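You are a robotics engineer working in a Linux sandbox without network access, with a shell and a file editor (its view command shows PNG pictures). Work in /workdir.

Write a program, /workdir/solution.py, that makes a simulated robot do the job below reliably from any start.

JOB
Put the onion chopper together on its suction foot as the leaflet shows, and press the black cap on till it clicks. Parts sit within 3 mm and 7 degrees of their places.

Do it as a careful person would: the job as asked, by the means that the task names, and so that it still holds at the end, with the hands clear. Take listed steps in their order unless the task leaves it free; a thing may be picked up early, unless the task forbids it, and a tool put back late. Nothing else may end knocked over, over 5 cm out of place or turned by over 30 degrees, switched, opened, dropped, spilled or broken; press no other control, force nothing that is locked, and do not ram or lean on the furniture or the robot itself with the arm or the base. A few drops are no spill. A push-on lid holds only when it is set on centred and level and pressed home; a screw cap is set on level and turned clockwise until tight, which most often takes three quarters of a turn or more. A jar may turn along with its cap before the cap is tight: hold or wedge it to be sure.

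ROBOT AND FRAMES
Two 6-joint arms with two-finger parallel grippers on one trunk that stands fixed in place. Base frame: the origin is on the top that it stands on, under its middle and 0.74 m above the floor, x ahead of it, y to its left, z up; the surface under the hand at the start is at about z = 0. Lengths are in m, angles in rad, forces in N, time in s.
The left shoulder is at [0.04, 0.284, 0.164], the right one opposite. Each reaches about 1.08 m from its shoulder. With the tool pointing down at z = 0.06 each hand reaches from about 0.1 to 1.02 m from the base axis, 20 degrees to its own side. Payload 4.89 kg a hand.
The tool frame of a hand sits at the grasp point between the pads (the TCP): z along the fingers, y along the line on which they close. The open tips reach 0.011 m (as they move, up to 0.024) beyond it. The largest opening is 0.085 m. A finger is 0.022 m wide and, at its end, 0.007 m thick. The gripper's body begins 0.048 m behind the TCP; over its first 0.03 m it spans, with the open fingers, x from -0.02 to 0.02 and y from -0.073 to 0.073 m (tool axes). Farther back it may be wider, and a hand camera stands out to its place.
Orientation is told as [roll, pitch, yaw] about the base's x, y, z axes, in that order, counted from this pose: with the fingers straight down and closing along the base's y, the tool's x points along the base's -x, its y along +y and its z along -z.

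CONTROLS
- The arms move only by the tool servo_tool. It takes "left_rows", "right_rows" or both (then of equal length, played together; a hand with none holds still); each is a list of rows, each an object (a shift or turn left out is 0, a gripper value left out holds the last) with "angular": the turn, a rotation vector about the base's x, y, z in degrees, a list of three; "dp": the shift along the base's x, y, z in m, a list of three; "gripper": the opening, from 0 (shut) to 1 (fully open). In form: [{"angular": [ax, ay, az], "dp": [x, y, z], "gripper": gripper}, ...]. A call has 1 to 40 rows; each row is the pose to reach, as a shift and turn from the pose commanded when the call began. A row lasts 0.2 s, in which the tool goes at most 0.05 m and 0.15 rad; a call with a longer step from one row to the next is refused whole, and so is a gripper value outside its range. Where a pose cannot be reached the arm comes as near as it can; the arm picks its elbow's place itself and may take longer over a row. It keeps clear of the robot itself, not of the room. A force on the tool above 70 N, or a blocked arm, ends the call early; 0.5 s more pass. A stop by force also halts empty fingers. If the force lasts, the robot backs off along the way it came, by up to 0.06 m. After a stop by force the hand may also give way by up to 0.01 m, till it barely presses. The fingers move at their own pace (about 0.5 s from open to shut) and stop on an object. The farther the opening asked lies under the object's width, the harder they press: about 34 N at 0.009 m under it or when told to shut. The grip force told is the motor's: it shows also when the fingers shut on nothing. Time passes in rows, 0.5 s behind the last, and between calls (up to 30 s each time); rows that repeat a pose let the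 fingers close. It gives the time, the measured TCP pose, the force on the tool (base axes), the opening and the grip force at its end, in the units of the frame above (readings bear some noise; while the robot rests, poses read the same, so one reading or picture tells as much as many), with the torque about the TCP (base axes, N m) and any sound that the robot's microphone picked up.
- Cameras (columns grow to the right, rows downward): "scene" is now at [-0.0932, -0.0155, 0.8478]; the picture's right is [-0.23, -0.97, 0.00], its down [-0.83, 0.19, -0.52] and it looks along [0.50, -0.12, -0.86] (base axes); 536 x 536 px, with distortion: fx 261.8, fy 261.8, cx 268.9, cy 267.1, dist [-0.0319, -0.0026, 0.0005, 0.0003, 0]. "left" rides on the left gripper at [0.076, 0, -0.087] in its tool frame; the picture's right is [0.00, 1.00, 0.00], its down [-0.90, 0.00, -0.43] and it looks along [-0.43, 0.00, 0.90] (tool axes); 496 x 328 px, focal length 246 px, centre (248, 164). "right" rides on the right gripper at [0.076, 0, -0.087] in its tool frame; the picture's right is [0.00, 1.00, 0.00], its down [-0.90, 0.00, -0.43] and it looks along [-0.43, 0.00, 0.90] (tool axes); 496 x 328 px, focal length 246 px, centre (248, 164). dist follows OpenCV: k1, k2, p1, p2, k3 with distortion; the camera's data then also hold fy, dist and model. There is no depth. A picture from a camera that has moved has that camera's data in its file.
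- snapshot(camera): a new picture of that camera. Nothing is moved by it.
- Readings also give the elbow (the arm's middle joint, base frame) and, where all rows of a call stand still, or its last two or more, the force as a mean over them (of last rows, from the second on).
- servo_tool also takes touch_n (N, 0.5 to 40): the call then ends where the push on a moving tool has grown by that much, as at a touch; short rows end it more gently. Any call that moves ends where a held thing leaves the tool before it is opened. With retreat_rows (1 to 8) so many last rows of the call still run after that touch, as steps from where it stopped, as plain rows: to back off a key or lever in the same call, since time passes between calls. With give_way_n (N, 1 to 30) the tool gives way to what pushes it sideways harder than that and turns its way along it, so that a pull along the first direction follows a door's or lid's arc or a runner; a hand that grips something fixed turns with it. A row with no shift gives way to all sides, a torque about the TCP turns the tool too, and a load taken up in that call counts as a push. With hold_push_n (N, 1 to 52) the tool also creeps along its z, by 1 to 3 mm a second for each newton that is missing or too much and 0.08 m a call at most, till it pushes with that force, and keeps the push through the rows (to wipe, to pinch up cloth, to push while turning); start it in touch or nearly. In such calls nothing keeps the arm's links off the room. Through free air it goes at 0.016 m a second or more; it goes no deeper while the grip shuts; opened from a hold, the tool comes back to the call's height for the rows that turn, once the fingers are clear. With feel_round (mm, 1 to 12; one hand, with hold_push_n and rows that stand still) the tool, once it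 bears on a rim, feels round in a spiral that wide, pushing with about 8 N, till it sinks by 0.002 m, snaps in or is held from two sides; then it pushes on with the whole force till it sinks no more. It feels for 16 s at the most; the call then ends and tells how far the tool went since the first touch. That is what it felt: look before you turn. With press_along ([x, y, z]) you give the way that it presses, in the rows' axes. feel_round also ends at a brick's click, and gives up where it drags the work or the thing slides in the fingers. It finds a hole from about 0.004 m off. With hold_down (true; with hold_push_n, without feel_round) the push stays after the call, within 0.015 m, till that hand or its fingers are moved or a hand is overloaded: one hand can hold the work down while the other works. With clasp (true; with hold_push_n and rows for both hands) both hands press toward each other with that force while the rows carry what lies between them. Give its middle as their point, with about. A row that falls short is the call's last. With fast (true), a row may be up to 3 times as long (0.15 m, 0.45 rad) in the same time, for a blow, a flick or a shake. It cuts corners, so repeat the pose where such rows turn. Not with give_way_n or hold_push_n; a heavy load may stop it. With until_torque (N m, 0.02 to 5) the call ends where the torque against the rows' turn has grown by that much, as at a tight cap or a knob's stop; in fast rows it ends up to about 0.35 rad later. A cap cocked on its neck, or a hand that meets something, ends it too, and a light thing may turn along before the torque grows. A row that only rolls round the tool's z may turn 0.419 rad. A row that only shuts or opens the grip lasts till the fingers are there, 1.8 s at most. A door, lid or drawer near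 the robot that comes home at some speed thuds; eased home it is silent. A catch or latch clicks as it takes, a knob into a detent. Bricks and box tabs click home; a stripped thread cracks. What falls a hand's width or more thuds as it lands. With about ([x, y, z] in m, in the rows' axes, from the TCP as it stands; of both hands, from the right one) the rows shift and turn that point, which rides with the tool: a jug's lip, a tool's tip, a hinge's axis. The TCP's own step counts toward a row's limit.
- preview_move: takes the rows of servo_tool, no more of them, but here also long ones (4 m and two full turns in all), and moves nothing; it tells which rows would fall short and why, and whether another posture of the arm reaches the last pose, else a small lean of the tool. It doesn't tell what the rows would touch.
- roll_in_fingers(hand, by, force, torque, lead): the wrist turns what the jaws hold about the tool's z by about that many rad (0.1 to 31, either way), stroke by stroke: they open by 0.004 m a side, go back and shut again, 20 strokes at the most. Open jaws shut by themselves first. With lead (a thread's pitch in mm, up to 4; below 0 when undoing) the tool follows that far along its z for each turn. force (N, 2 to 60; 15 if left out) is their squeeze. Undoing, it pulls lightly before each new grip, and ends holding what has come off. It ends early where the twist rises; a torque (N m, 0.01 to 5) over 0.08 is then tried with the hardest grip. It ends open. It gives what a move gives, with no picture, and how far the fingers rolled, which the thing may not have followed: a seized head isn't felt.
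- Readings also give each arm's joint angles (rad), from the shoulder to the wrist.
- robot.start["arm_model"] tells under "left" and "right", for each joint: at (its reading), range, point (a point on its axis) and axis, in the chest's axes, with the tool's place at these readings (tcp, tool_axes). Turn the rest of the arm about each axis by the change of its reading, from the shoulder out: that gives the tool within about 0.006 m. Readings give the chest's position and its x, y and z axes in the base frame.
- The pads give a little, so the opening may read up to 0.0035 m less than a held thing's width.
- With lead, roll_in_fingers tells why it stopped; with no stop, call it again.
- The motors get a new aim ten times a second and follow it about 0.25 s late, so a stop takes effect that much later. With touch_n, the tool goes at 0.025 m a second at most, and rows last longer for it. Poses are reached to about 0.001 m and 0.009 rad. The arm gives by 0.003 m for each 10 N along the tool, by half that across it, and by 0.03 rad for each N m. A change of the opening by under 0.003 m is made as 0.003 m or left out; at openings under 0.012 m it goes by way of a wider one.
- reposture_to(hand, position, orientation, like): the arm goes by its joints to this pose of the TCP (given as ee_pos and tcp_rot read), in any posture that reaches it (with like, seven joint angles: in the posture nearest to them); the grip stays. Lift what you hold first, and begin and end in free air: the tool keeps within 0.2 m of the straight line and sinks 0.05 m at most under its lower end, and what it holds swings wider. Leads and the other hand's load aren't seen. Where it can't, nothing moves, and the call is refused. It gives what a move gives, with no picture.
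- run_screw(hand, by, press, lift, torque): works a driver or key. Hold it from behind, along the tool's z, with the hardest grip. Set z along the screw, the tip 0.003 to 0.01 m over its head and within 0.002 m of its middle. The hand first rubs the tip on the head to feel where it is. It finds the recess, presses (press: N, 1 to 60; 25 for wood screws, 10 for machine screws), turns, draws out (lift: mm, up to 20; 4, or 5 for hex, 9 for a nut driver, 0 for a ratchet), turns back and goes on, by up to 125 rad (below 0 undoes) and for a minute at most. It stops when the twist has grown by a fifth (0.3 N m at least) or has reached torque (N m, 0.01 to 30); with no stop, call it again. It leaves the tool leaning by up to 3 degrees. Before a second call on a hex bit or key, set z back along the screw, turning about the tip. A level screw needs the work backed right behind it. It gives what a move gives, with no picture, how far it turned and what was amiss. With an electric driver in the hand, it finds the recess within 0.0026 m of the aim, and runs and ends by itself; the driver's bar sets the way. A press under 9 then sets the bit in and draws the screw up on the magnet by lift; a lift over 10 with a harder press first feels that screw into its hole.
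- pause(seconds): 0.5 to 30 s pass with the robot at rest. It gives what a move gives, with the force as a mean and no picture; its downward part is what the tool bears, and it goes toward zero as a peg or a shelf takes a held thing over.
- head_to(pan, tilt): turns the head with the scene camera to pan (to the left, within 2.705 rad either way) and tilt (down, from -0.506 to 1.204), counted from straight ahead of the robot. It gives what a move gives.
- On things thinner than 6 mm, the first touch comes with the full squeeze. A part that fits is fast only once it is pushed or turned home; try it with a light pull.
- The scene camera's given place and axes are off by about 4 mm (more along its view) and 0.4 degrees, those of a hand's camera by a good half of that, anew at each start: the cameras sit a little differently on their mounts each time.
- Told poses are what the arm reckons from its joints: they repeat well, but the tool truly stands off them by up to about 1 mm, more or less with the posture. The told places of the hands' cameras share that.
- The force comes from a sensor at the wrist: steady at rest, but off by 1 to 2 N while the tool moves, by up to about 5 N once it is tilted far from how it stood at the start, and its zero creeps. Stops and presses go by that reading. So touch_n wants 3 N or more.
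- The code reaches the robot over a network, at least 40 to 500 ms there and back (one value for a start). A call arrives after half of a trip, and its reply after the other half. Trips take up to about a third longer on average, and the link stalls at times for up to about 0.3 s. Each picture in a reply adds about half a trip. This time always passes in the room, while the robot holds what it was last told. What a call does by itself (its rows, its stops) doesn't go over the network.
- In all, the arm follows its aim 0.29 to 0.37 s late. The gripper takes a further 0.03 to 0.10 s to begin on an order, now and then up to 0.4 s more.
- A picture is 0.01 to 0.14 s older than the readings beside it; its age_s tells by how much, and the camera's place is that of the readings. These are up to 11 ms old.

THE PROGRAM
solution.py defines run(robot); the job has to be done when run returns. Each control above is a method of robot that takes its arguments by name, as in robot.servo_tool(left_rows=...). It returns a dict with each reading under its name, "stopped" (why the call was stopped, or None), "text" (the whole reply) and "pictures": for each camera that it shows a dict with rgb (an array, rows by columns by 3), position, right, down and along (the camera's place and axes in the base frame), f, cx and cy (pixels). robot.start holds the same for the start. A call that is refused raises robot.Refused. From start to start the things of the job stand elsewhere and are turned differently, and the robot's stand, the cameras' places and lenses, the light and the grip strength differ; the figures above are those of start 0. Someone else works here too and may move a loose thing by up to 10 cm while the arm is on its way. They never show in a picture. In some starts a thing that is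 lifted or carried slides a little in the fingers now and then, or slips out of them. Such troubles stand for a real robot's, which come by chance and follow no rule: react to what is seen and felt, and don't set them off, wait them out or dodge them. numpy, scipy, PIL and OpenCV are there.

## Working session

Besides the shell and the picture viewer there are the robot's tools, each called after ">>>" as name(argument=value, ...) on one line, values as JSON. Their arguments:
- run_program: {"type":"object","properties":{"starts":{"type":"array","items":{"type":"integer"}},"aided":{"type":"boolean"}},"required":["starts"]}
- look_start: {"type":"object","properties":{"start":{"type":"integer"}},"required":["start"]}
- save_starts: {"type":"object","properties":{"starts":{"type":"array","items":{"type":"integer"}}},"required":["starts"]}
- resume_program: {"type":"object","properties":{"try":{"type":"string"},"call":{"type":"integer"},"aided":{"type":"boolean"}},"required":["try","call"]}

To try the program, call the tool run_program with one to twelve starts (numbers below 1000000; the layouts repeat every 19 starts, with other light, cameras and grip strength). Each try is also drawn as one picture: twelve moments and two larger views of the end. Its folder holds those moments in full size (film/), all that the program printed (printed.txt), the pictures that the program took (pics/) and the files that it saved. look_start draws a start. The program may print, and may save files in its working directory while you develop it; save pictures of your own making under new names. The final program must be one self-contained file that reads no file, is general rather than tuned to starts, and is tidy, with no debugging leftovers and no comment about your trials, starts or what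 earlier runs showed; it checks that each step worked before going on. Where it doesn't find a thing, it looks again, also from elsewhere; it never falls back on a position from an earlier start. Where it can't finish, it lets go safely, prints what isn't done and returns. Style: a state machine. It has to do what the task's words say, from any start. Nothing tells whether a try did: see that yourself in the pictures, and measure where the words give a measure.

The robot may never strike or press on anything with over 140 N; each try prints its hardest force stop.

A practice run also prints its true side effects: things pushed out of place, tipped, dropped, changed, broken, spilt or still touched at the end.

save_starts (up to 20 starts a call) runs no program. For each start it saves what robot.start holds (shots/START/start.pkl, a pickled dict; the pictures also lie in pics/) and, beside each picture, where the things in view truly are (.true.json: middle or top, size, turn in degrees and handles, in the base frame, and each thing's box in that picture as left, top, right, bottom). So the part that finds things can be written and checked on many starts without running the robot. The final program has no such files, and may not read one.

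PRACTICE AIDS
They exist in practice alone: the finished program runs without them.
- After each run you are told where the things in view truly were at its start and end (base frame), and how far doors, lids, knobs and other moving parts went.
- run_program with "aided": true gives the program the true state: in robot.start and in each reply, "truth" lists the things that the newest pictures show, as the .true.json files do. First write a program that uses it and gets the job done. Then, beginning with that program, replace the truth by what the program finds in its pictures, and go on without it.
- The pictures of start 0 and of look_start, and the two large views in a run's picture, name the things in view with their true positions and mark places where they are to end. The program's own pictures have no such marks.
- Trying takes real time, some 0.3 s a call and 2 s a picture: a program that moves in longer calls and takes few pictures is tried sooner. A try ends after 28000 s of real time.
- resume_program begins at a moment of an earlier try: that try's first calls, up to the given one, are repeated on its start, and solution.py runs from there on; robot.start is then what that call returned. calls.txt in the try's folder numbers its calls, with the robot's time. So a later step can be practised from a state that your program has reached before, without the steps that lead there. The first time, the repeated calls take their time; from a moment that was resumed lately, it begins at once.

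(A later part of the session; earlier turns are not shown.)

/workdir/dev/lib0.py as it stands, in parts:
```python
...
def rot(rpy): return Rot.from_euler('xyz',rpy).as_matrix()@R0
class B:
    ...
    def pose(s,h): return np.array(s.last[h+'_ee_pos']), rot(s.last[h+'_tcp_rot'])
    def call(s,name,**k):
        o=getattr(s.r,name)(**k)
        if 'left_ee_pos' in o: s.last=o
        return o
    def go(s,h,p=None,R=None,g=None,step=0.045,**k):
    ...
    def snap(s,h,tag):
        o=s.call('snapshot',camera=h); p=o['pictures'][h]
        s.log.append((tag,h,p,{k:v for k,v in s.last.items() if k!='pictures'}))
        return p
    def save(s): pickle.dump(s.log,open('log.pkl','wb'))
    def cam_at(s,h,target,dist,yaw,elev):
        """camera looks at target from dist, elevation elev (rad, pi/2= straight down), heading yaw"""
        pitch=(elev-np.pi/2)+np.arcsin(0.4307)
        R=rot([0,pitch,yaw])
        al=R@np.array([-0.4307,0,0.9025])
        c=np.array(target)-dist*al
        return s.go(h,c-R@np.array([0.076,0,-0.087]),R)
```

View /workdir/pics/b.png

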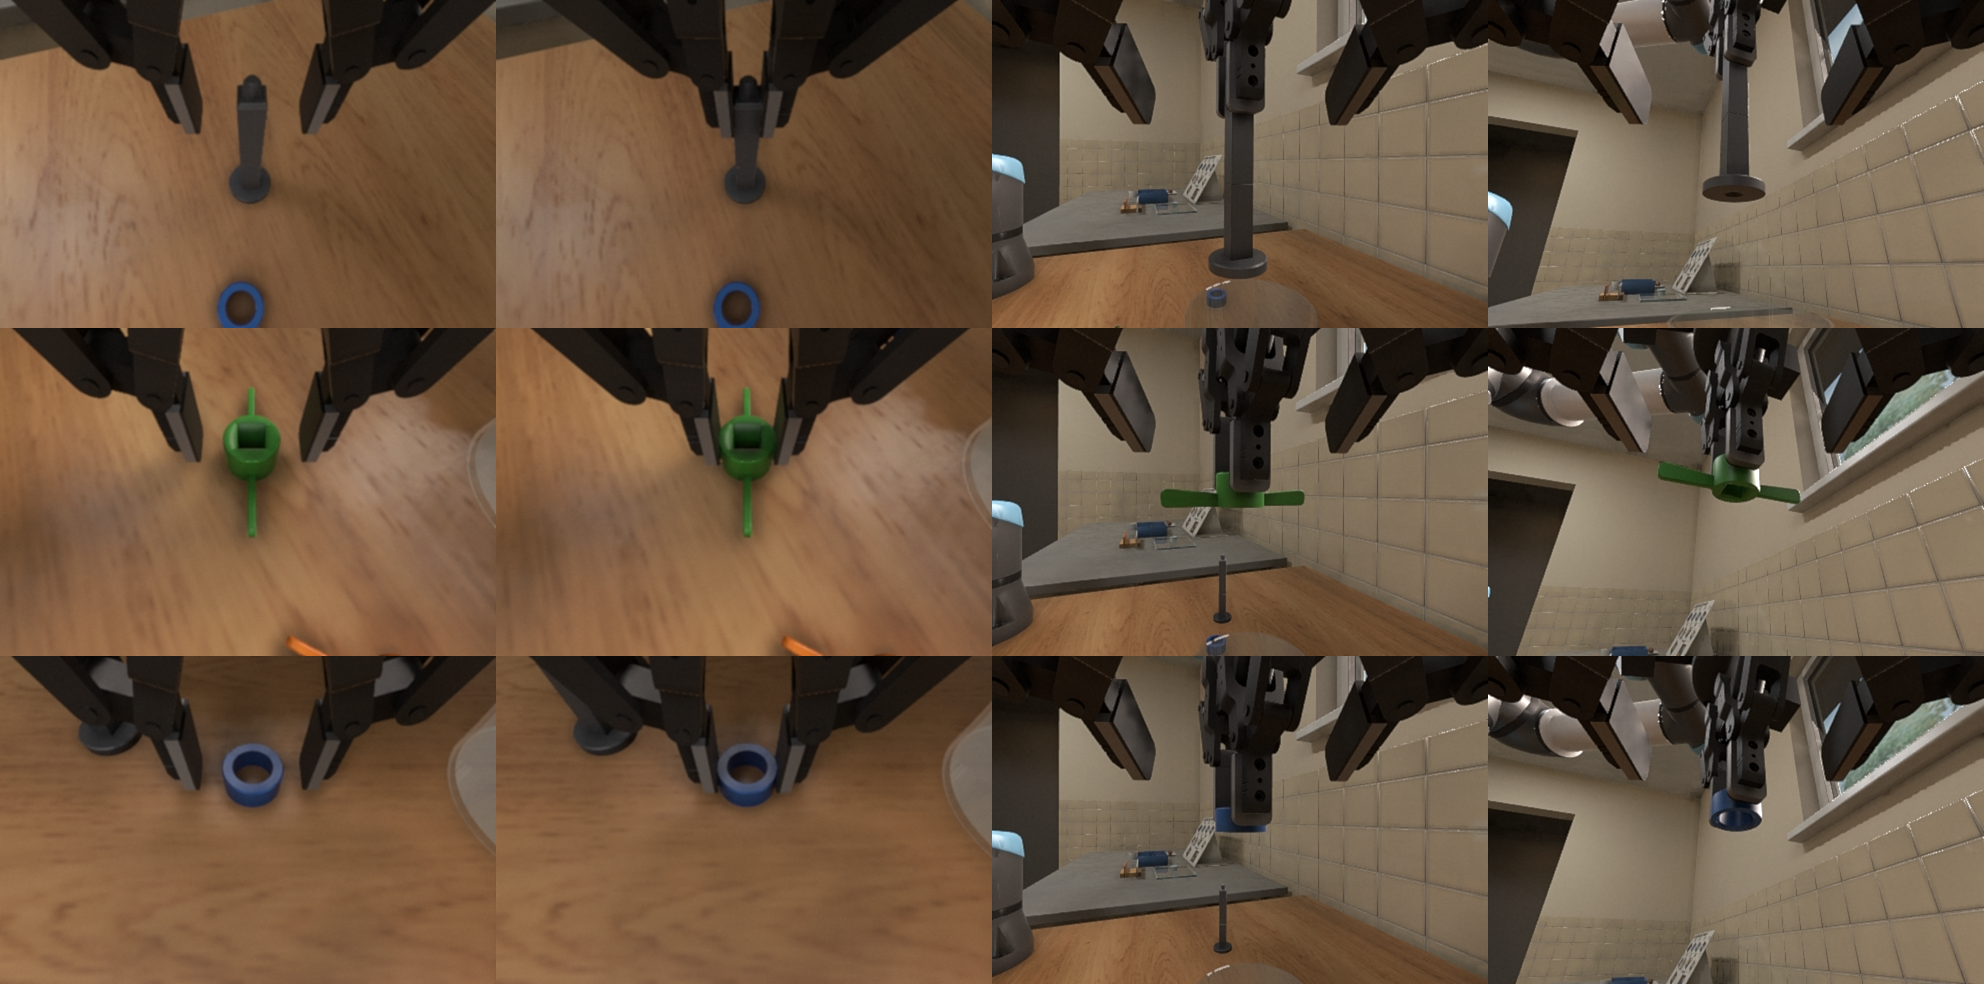

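View /workdir/runs/005_start0/film.png

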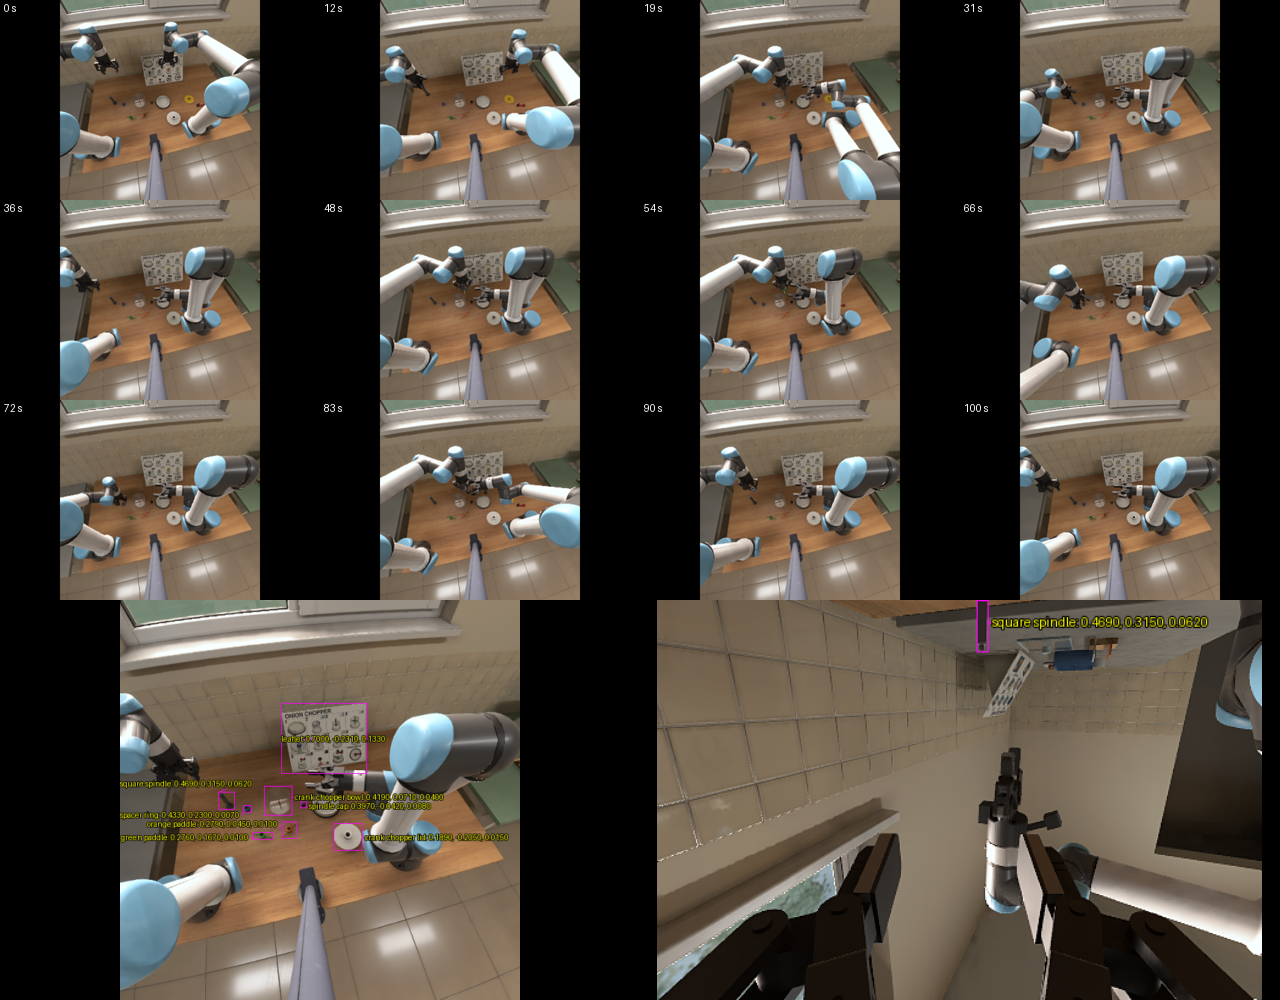

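```bash
cd /workdir; cat dev/lib0.py > solution.py; cat >> solution.py <<'EOF'
def run(robot):
    b=B(robot)
    T={t['name']:t for t in robot.start['truth']}
    def park(h): 
        r=b.go(h,[0.45,0.3 if h=='left' else -0.3,0.33],rot([0,0,0]))
    park('left');park('right')
    for n in ['splash guard','crank chopper lid','crank','spindle cap','square spindle','crank chopper bowl']:
        t=T[n]; c=np.array(t['centre']); h='left' if c[1]>0 else 'right'; o='left' if h=='right' else 'right'
        s=1 if o=='right' else -1
        H=np.array([0.50,0.12*s,0.36])
        top=c[2]+t['size'][2]/2; ya=0; off=np.zeros(3)
        if n in('square spindle','green paddle','crank'):
            ya=np.radians(t['yaw'])
            if n=='crank': c[:2]-=0.030*np.array([np.cos(ya),np.sin(ya)]); top=0.014
            ya=(ya+np.pi/2)%np.pi-np.pi/2
        R=rot([0,0,ya]); RH=rot([0,0,0])
        z=top+0.022-0.008
        if 'square' in n: z=0.12
        if 'bowl' in n: c[1]+=0.058; off=np.array([0,-0.058,0]); z=0.08
        b.go(h,[c[0],c[1],0.2],R,g=0.6)
        b.go(h,[c[0],c[1],z+0.03]); b.go(h,[c[0],c[1],z],step=0.01); b.snap(h,n+' before')
        r=b.go(h,g=0.0); print(n,z,r[h+'_grip_width'],r[h+'_gripper_force'],r[h+'_contact_force'],r[h+'_ee_pos'])
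        b.snap(h,n+' held')
        b.go(h,[c[0],c[1],0.27]); b.go(h,H,RH)
        r=b.call('pause',seconds=0.6); print(r[h+'_contact_force'],r[h+'_ft_torque'])
        mid=H+[0,0,-z+t['size'][2]/2]+off
        d=0.135 if t['size'][0]<0.1 else 0.17
        b.cam_at(o,mid,0.25,s*1.0,0.0)
        b.cam_at(o,mid,d,s*1.0,0.0); b.snap(o,n+' side')
        r=b.cam_at(o,H+[0,0,-z]+off,d,s*1.0,-0.55); b.snap(o,n+' below'); print(r[o+'_joint angles'])
        b.cam_at(o,mid,0.25,s*1.0,0.0)
        park(o)
        b.go(h,[c[0],c[1],0.27],R); b.go(h,[c[0],c[1],z+0.03]); b.go(h,[c[0],c[1],z+0.0005],step=0.01); b.go(h,g=0.6); b.go(h,[c[0],c[1],0.27]); park(h)
        b.save()
    b.go('left',[0.42,0.45,0.3])
    for tgt,h,ya,el,d in [([0.375,-0.145,0.02],'left',-1.0,0.6,0.2),([0.375,-0.145,0.02],'left',-1.0,0.8,0.2),([0.469,0.315,0.115],'left',0,0.5,0.13),([0.469,0.315,0.115],'left',0.5,0.3,0.13)]:
        b.go(h,[tgt[0],tgt[1],0.25],rot([0,0,ya]))
        r=b.cam_at(h,tgt,d,ya,el); b.snap(h,'x'); print(r['stopped'])
        b.go(h,[tgt[0],tgt[1],0.25],rot([0,0,ya]))
    b.save()
EOF
```

```text
(no output)
```

>>> run_program(starts=[0], aided=true)

```text
start 0: the program ran to its end; ended at 247 s after 151 calls; force stops 1, the hardest at 70 N; side effects: none; picture: runs/006_start0/film.png
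truly, at the start (base frame, m): crank chopper bowl middle [0.419, 0.071, 0.04], turned -106.0 degrees; square spindle middle [0.469, 0.315, 0.062], turned 71.0 degrees; green paddle middle [0.277, 0.166, 0.01], turned -116.0 degrees; spacer ring middle [0.432, 0.23, 0.007], turned 125.0 degrees; orange paddle middle [0.279, 0.045, 0.01], turned -51.0 degrees; splash guard middle [0.349, -0.417, 0.007], turned 165.0 degrees; crank chopper lid middle [0.189, -0.205, 0.015], turned -131.0 degrees; crank middle [0.253, -0.5, 0.022], turned 81.0 degrees; spindle cap middle [0.397, -0.042, 0.008], turned -56.0 degrees; leaflet middle [0.7, -0.231, 0.133], turned -91.0 degrees
truly, at the end (base frame, m): crank chopper bowl middle [0.427, 0.076, 0.04], turned -106.0 degrees; square spindle middle [0.469, 0.316, 0.062], turned 71.0 degrees; green paddle middle [0.277, 0.166, 0.01], turned -116.0 degrees; spacer ring middle [0.432, 0.23, 0.007], turned 125.0 degrees; orange paddle middle [0.279, 0.045, 0.01], turned -51.0 degrees; splash guard middle [0.347, -0.416, 0.007], turned 165.0 degrees; crank chopper lid middle [0.19, -0.205, 0.015], turned -131.0 degrees; crank middle [0.253, -0.5, 0.022], turned 81.0 degrees; spindle cap middle [0.398, -0.042, 0.008], turned -56.0 degrees; leaflet middle [0.7, -0.231, 0.133], turned -91.0 degrees
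splash guard 0.027999999999999997 0.03 33.6 [-0.2, 0.0, 0.4] [0.3496, -0.4175, 0.028]
[-0.3, -0.2, -0.3] [0.01, -0.07, 0.0]
[0.49, 0.463, 0.0, 2.075, 4.229, 1.063, 0.058]
crank chopper lid 0.044 0.0374 33.5 [-0.3, 0.1, 0.6] [0.1893, -0.2048, 0.0439]
[-0.3, -0.1, -0.2] [-0.01, -0.07, -0.01]
[0.45, 0.499, 0.0, 2.171, 4.363, 1.021, 0.063]
crank 0.027999999999999997 0.0 27.2 [0.0, -0.1, 0.4] [0.2486, -0.5296, 0.0604]
[-0.3, 0.3, 0.2] [-0.05, -0.07, 0.0]
[0.489, 0.461, 0.0, 2.075, 4.225, 1.061, 0.059]
spindle cap 0.03 0.0133 0.1 [0.6, 0.3, 1.1] [0.3974, -0.0425, 0.0409]
[-0.4, 0.6, -0.2] [-0.11, -0.06, 0.01]
[0.489, 0.466, 0.0, 2.077, 4.232, 1.059, 0.058]
square spindle 0.12 0.0141 34.5 [0.3, -1.0, 0.5] [0.4689, 0.3147, 0.1199]
[0.3, -0.2, -0.6] [0.03, 0.04, 0.0]
[0.49, 0.679, 0.0, 2.084, 4.449, 1.065, 0.052]
crank chopper bowl 0.08 0.0048 31.7 [0.4, -2.5, 3.6] [0.4201, 0.1282, 0.0812]
[-0.2, -0.5, -1.8] [0.14, -0.05, 0.0]
[0.307, 0.559, 0.0, 2.269, 4.533, 0.88, 0.084]
None
None
None
None
```

```bash
cd /workdir; python3 -c "
import pickle,numpy as np,cv2
L=pickle.load(open('runs/006_start0/log.pkl','rb'))
ims=[l[2]['rgb'][::-1,::-1] for l in L]
m=np.vstack([np.hstack(ims[i*4:i*4+4]) for i in range(7)])
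cv2.imwrite('pics/b.png',m[...,::-1])
for l in L[8:16]: print(l[0],l[3]['right_joint angles'],l[3]['right_ee_pos'],l[3]['right_tcp_rot'])
"
```

```text
crank before [-1.189, -0.7, 0.0, 2.768, 2.073, 1.569, -2.595] [0.2486, -0.5296, 0.0604] [-0.004, 0.004, 1.407]
crank held [-1.189, -0.7, 0.0, 2.768, 2.073, 1.569, -2.595] [0.2486, -0.5296, 0.0604] [-0.004, 0.004, 1.407]
crank side [0.344, 0.054, 0.0, 1.482, 1.538, 1.573, 0.339] [0.5007, -0.1208, 0.3603] [0.0, -0.004, 0.005]
crank below [0.344, 0.054, 0.0, 1.482, 1.539, 1.573, 0.339] [0.5007, -0.1206, 0.3604] [0.0, -0.004, 0.005]
spindle cap before [0.546, 0.258, 0.0, 2.155, 2.491, 1.513, 0.543] [0.3997, -0.0406, 0.0491] [0.089, -0.037, 0.003]
spindle cap held [0.557, 0.281, 0.0, 2.133, 2.443, 1.538, 0.557] [0.3974, -0.0425, 0.0409] [0.044, -0.007, 0.002]
spindle cap side [0.346, 0.058, 0.0, 1.48, 1.536, 1.574, 0.342] [0.5002, -0.1201, 0.3594] [-0.004, 0.0, 0.002]
spindle cap below [0.346, 0.058, 0.0, 1.48, 1.536, 1.574, 0.342] [0.5001, -0.1199, 0.3594] [-0.004, 0.0, 0.004]
```

View /workdir/pics/b.png

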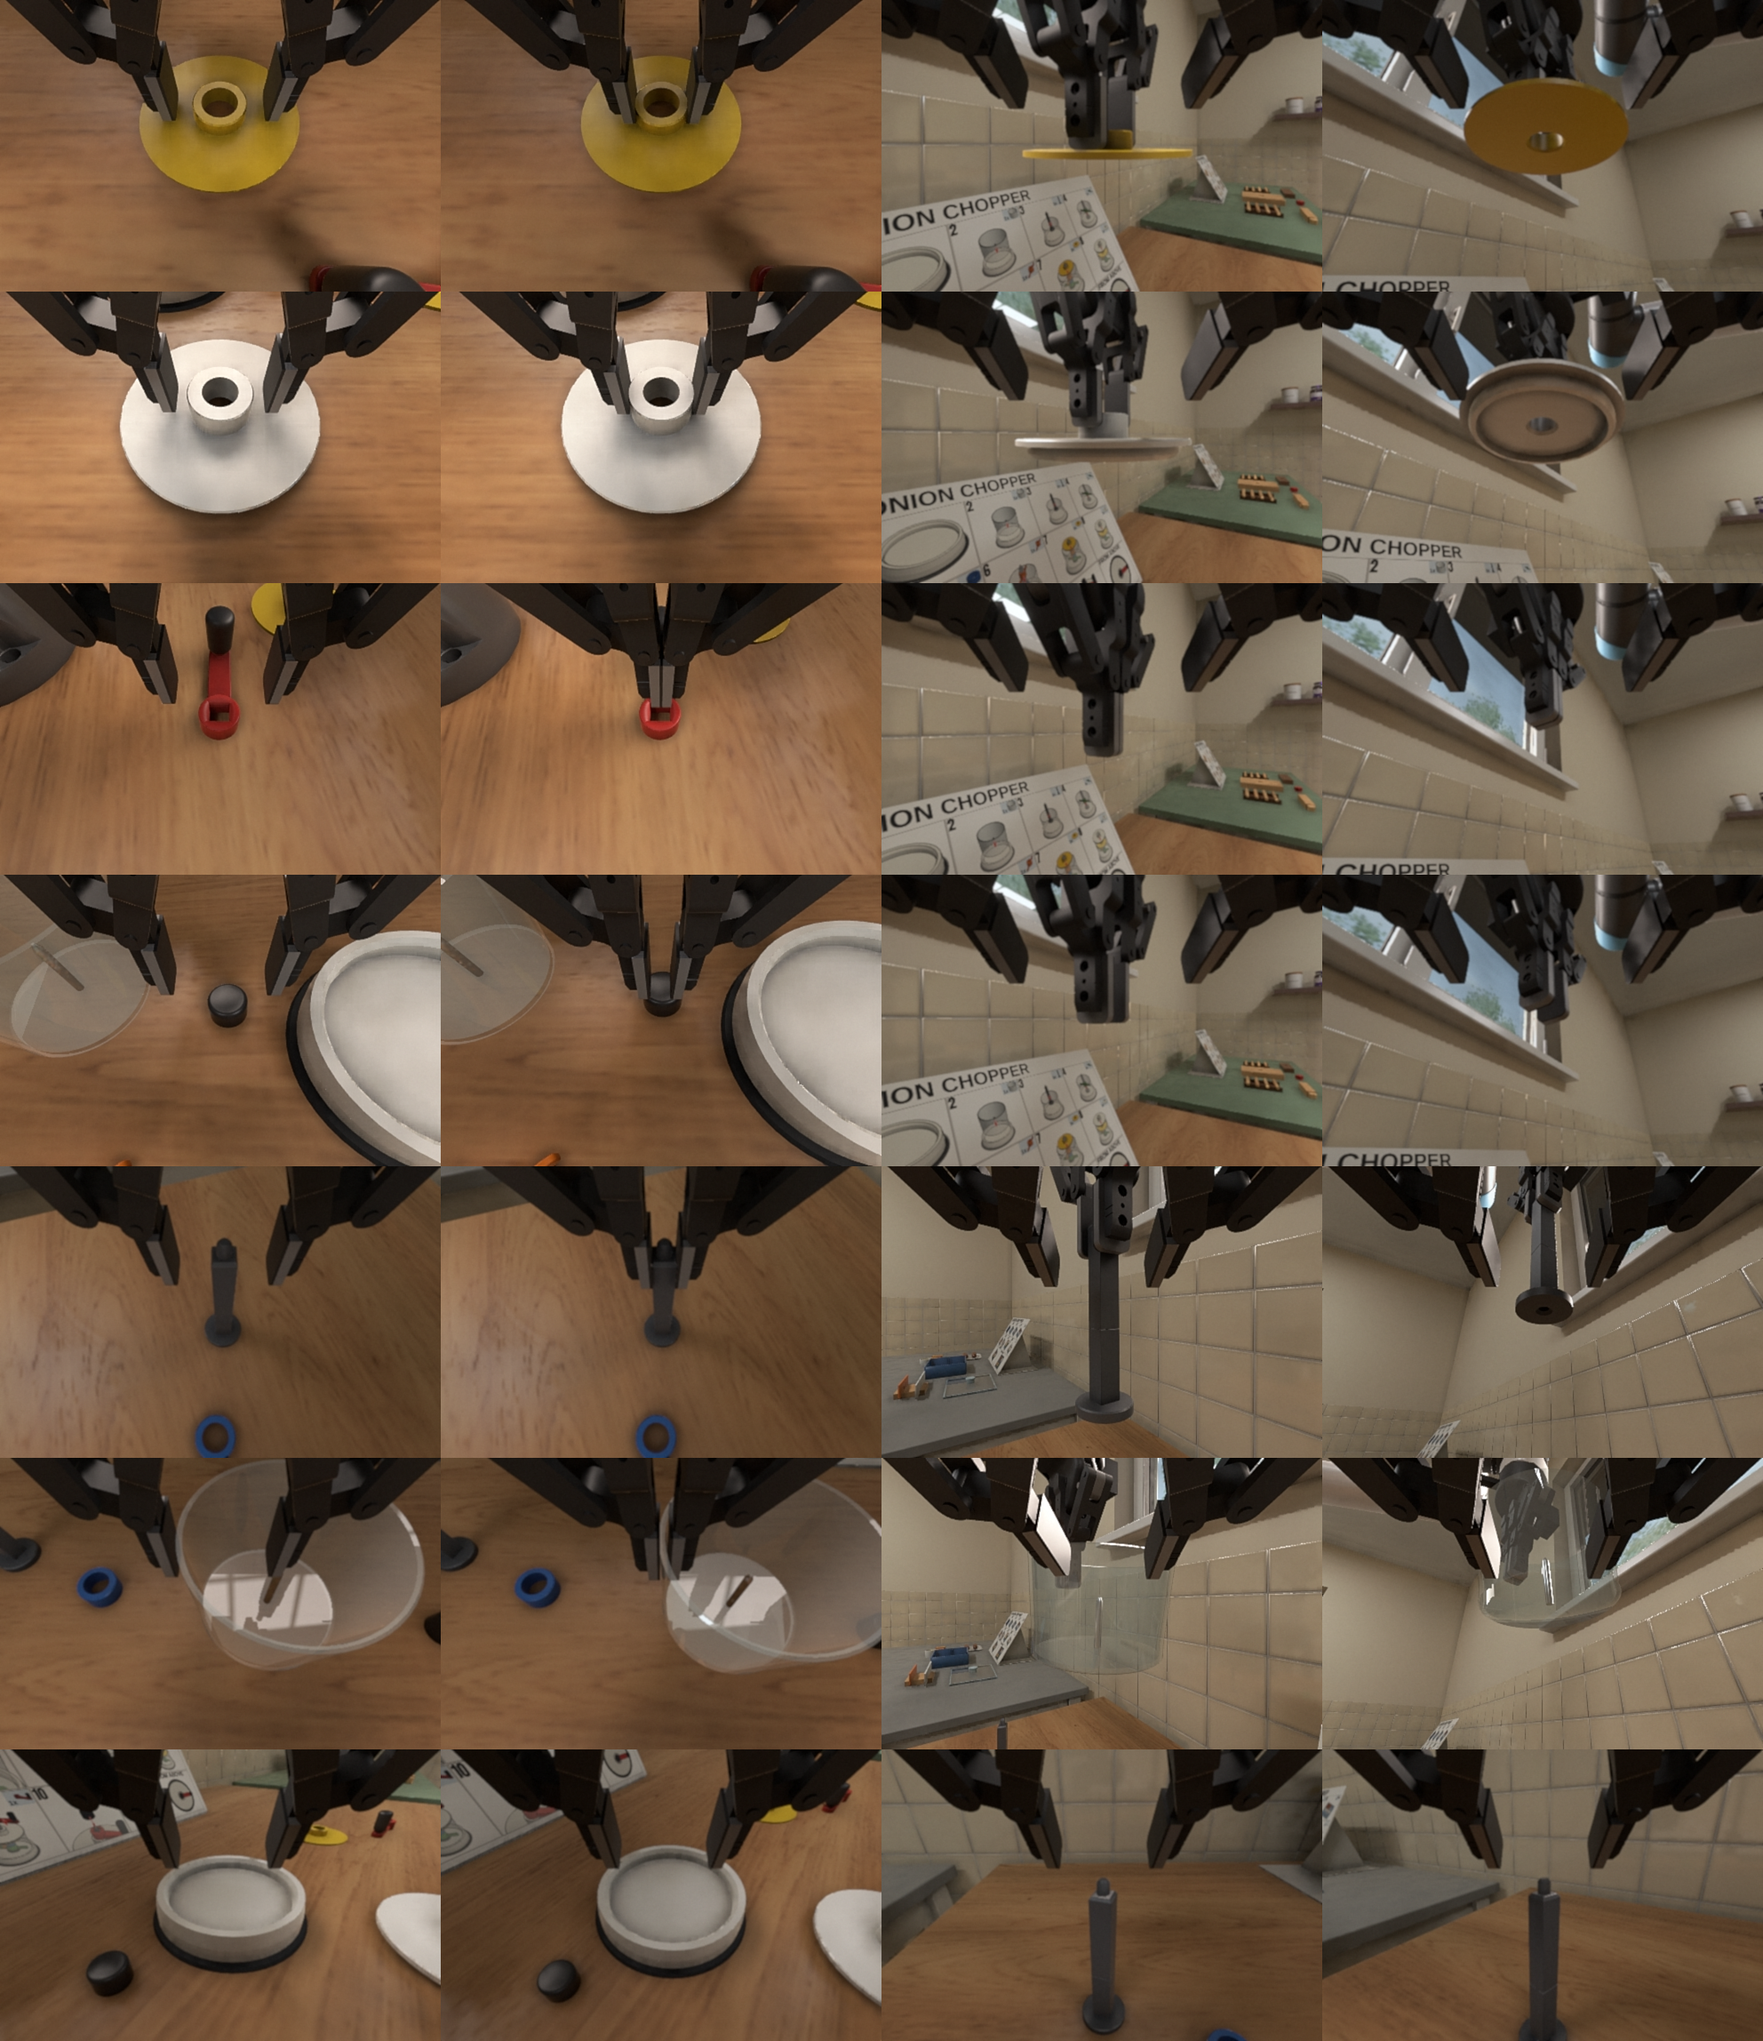

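```bash
cd /workdir; cat > dev/rect.py <<'EOF'
import pickle,numpy as np,cv2
def proj(p,P):
    d=P-p['position']; z=d@p['along']
    return np.stack([p['cx']+p['f']*(d@p['right'])/z-0.5,p['cy']+p['f']*(d@p['down'])/z-0.5],-1)
def side(p,c,w,z0,z1,s):
    "vertical plane through c; s px per mm"
    u=np.cross([0,0,1],p['along']); u/=np.linalg.norm(u)
    X,Z=np.meshgrid((np.arange(int(w*s))/s-w/2),z1-np.arange(int((z1-z0)*s))/s)
    P=np.array(c)+X[...,None]*u*1e-3+Z[...,None]*np.array([0,0,1e-3])
    uv=proj(p,P).astype(np.float32)
    im=cv2.remap(p['rgb'],uv[...,0],uv[...,1],cv2.INTER_CUBIC).astype(float)
    im=np.clip(im*255/np.percentile(im,99),0,255); im=(255*(im/255)**0.7).astype(np.uint8)
    o=im.copy()
    for x in range(-int(w/2)//5*5,int(w/2)+1,5):
        X=int((x+w/2)*s); cv2.line(o,(X,0),(X,9999),(0,255,255),1)
        if x%10==0: cv2.putText(im,str(x),(X,12),0,0.4,(255,0,0)); cv2.putText(o,str(x),(X,12),0,0.4,(255,0,0))
    for z in range(z0//5*5,z1+1,5):
        Y=int((z1-z)*s); cv2.line(o,(0,Y),(9999,Y),(0,255,255),1)
        for q in (im,o): cv2.putText(q,str(z),(0,Y),0,0.4,(255,0,0))
    return cv2.addWeighted(im,0.8,o,0.2,0)
def stack(ims,axis=0):
    m=max(i.shape[1-axis] for i in ims)
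    return np.concatenate([np.pad(i,((0,m-i.shape[0]),(0,0),(0,0)) if axis else ((0,0),(0,m-i.shape[1]),(0,0))) for i in ims],axis)
if __name__=='__main__':
    L=pickle.load(open('runs/006_start0/log.pkl','rb')); L5=pickle.load(open('runs/005_start0/log.pkl','rb'))
    def H(l,h,z): return np.array(l[3][h+'_ee_pos'])-[0,0,z]
    a=[side(L[2][2],H(L[2],'right',0.028),140,-8,22,10),side(L[6][2],H(L[6],'right',0.044),140,-8,35,10),side(L5[6][2],H(L5[6],'left',0.0333),140,-8,25,10),side(L5[10][2],H(L5[10],'left',0.0284),140,-8,25,10)]
    cv2.imwrite('pics/a.png',stack(a)[...,::-1])
    a=[side(L[18][2],H(L[18],'left',0.12),50,-10,130,8),side(L[27][2],[0.469,0.316,0],40,60,130,16),side(L[26][2],[0.469,0.316,0],40,60,130,16)]
    cv2.imwrite('pics/b.png',stack(a,1)[...,::-1])
    cv2.imwrite('pics/c.png',side(L[22][2],H(L[22],'left',0.081)-[0,0.058,0],160,-20,95,9)[...,::-1])
EOF
python3 dev/rect.py
```

```text
(no output)
```

View /workdir/pics/a.png

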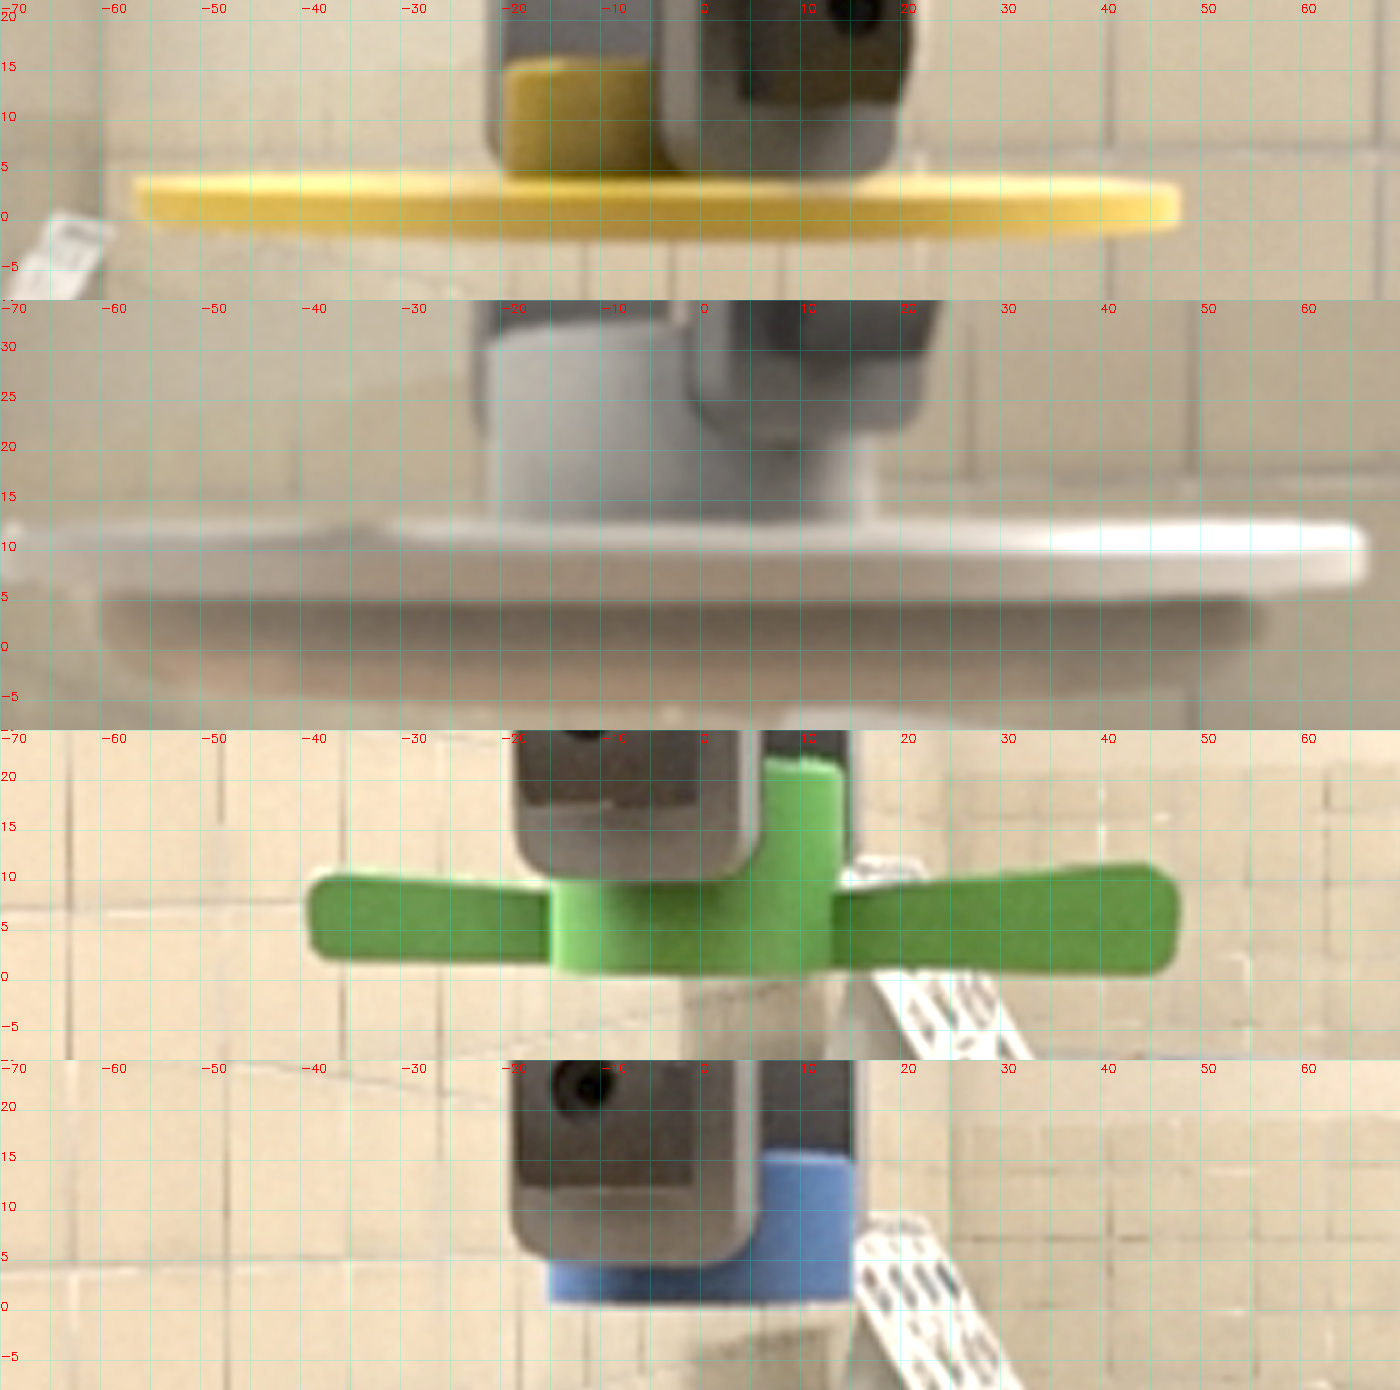

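View /workdir/pics/b.png

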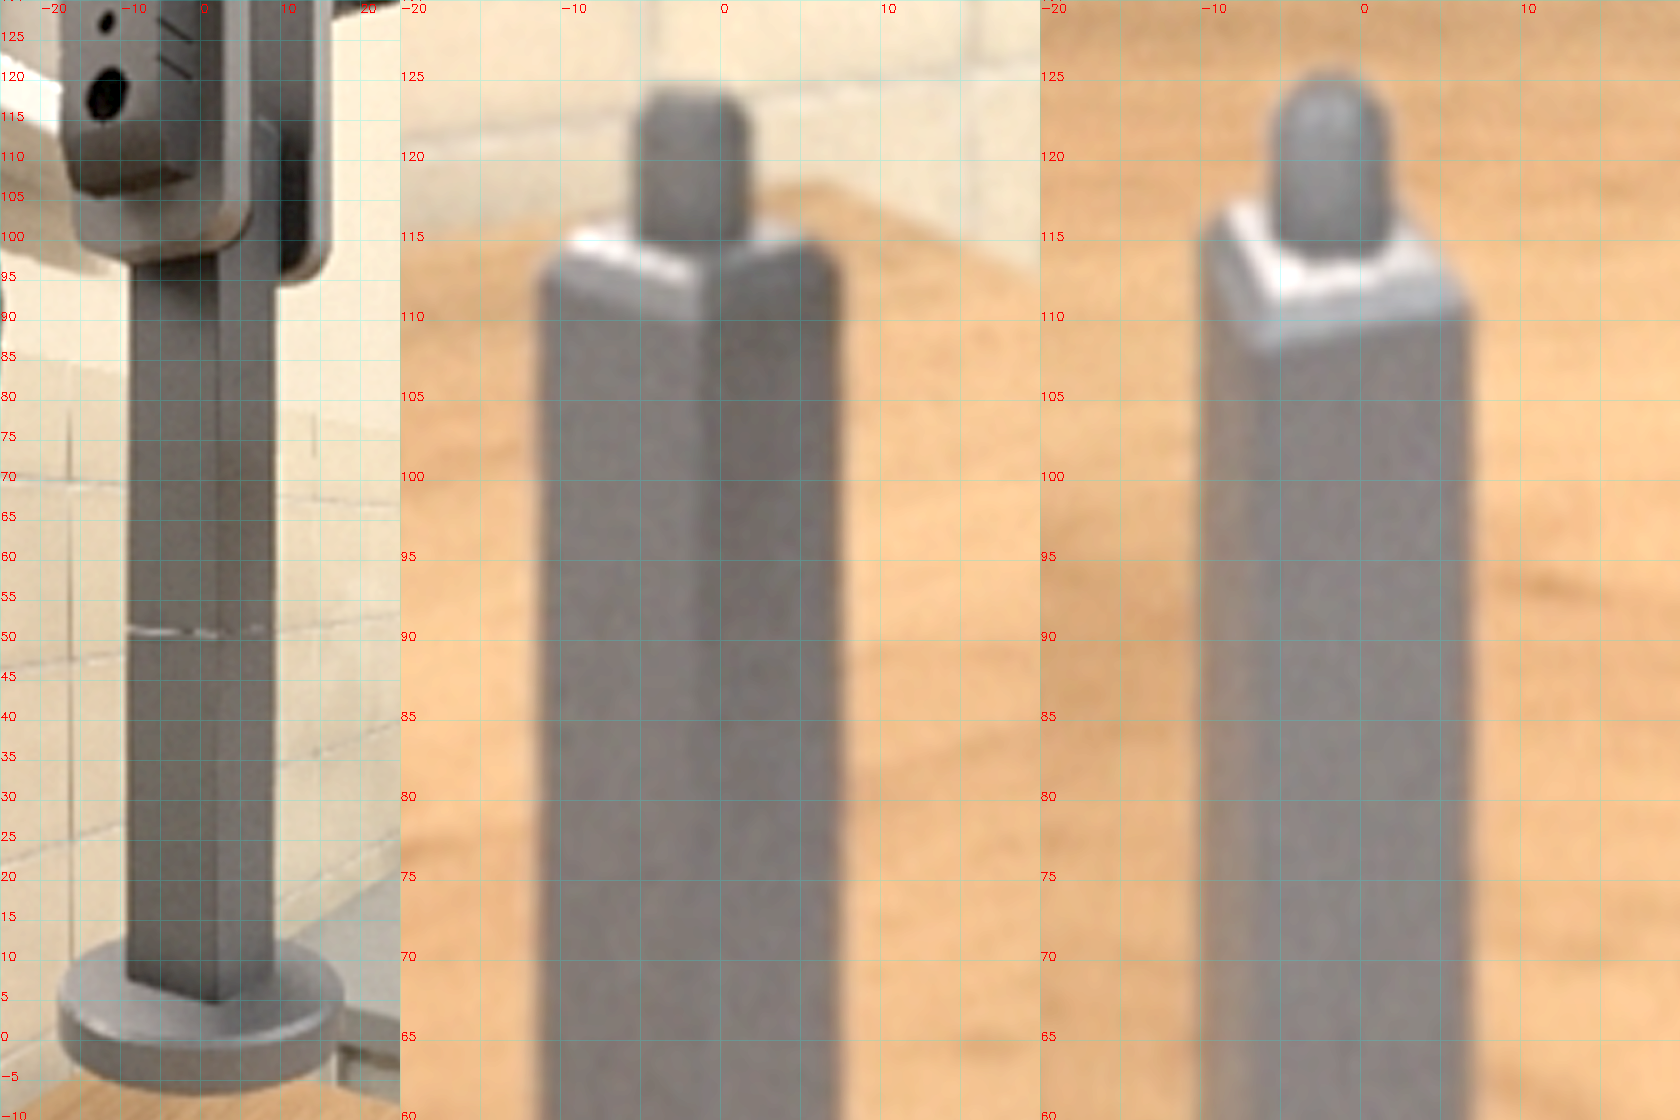

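View /workdir/pics/c.png

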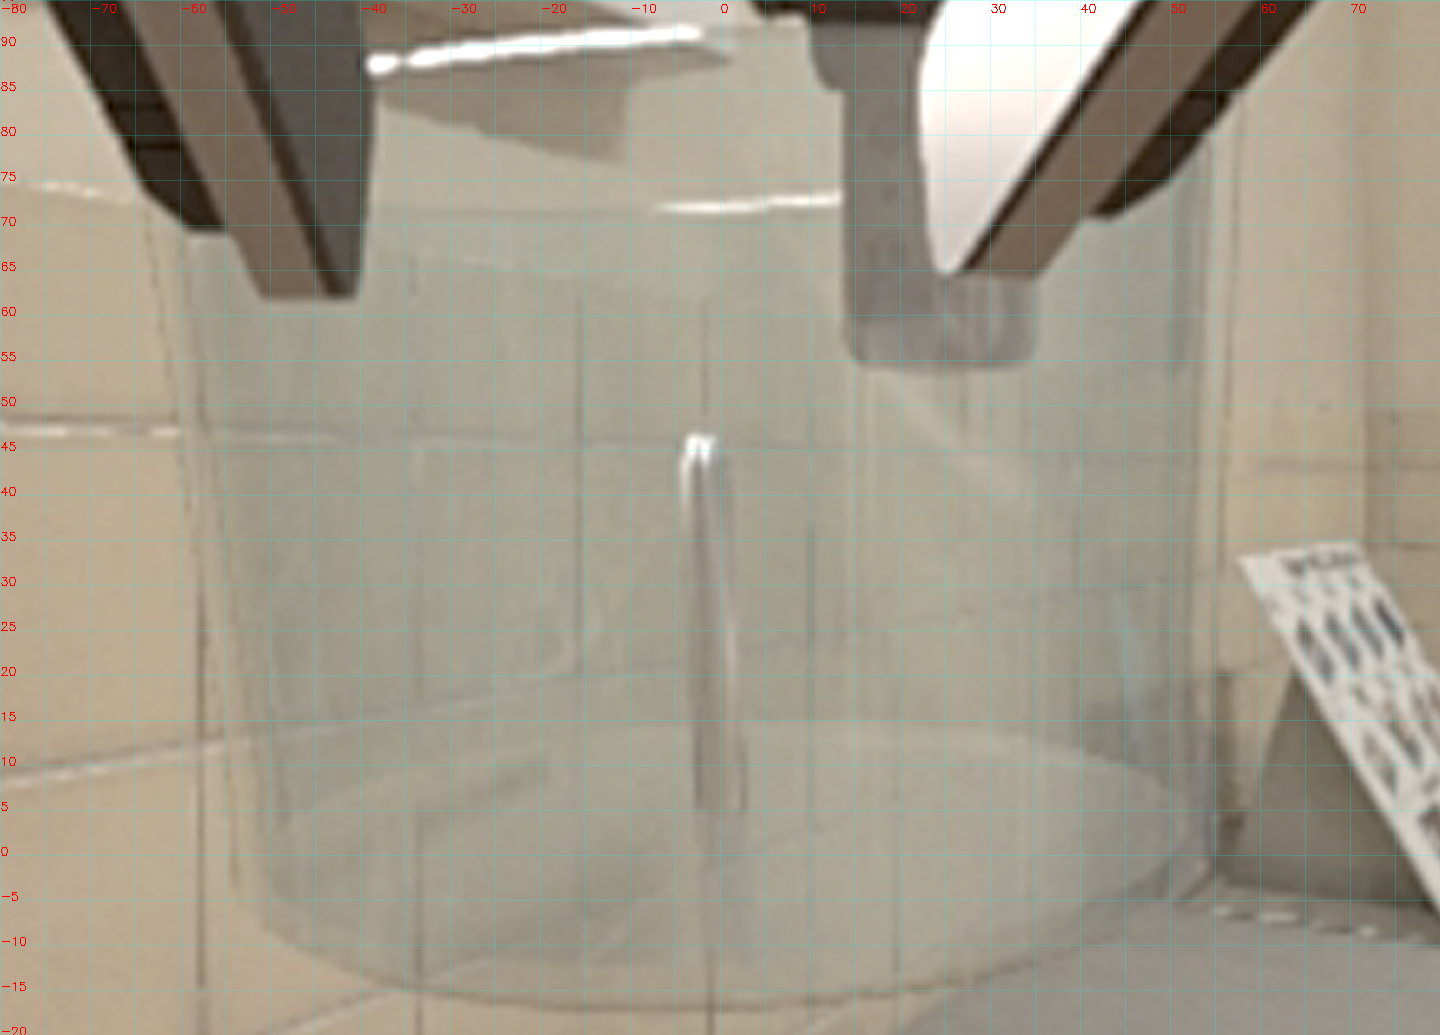

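```bash
cd /workdir; cat dev/lib0.py > solution.py; cat >> solution.py <<'EOF'
def run(robot):
    b=B(robot)
    def prev(h,poses):
        p0,Ra=b.pose(h)
        rows=[{'dp':(np.array(p)-p0).tolist(),'angular':np.degrees(Rot.from_matrix(R@Ra.T).as_rotvec()).tolist()} for p,R in poses]
        o=robot.preview_move(**{h+'_rows':rows})
        return o
    o=prev('right',[([0.2486,-0.5296,0.2],rot([0,0,1.4])),([0.2486,-0.5296,0.028],rot([0,0,1.4]))]); print(o)
    for ya in [-2.5,-1.7,-1,-0.5,0,0.7,2.4]:
        o=prev('right',[([0.2486,-0.5296,0.2],rot([0,0,ya])),([0.2486,-0.5296,0.028],rot([0,0,ya]))]); print(ya,o['text'])
    for r in [0.17,0.19,0.21,0.23,0.25]:
        for ya in [0,1.57,-1.57,2.8]:
            o=prev('right',[([0.06+r,-0.42,0.2],rot([0,0,ya])),([0.06+r,-0.42,0.028],rot([0,0,ya]))]); print(r,ya,o['text'])
    for p in [[0.0,0.11],[0.02,0.13],[0.12,0.01],[0.1,-0.14],[0.134,-0.267]]:
        for h in ['left','right']:
            o=prev(h,[([0.3,p[1],0.2],rot([0,0,0])),(p+[0.2],rot([0,0,0])),(p+[0.028],rot([0,0,0]))]); print(p,h,o['text'])
    r=b.go('right',[0.4,-0.3,0.3],touch_n=5); print(r)
EOF
```

```text
(no output)
```

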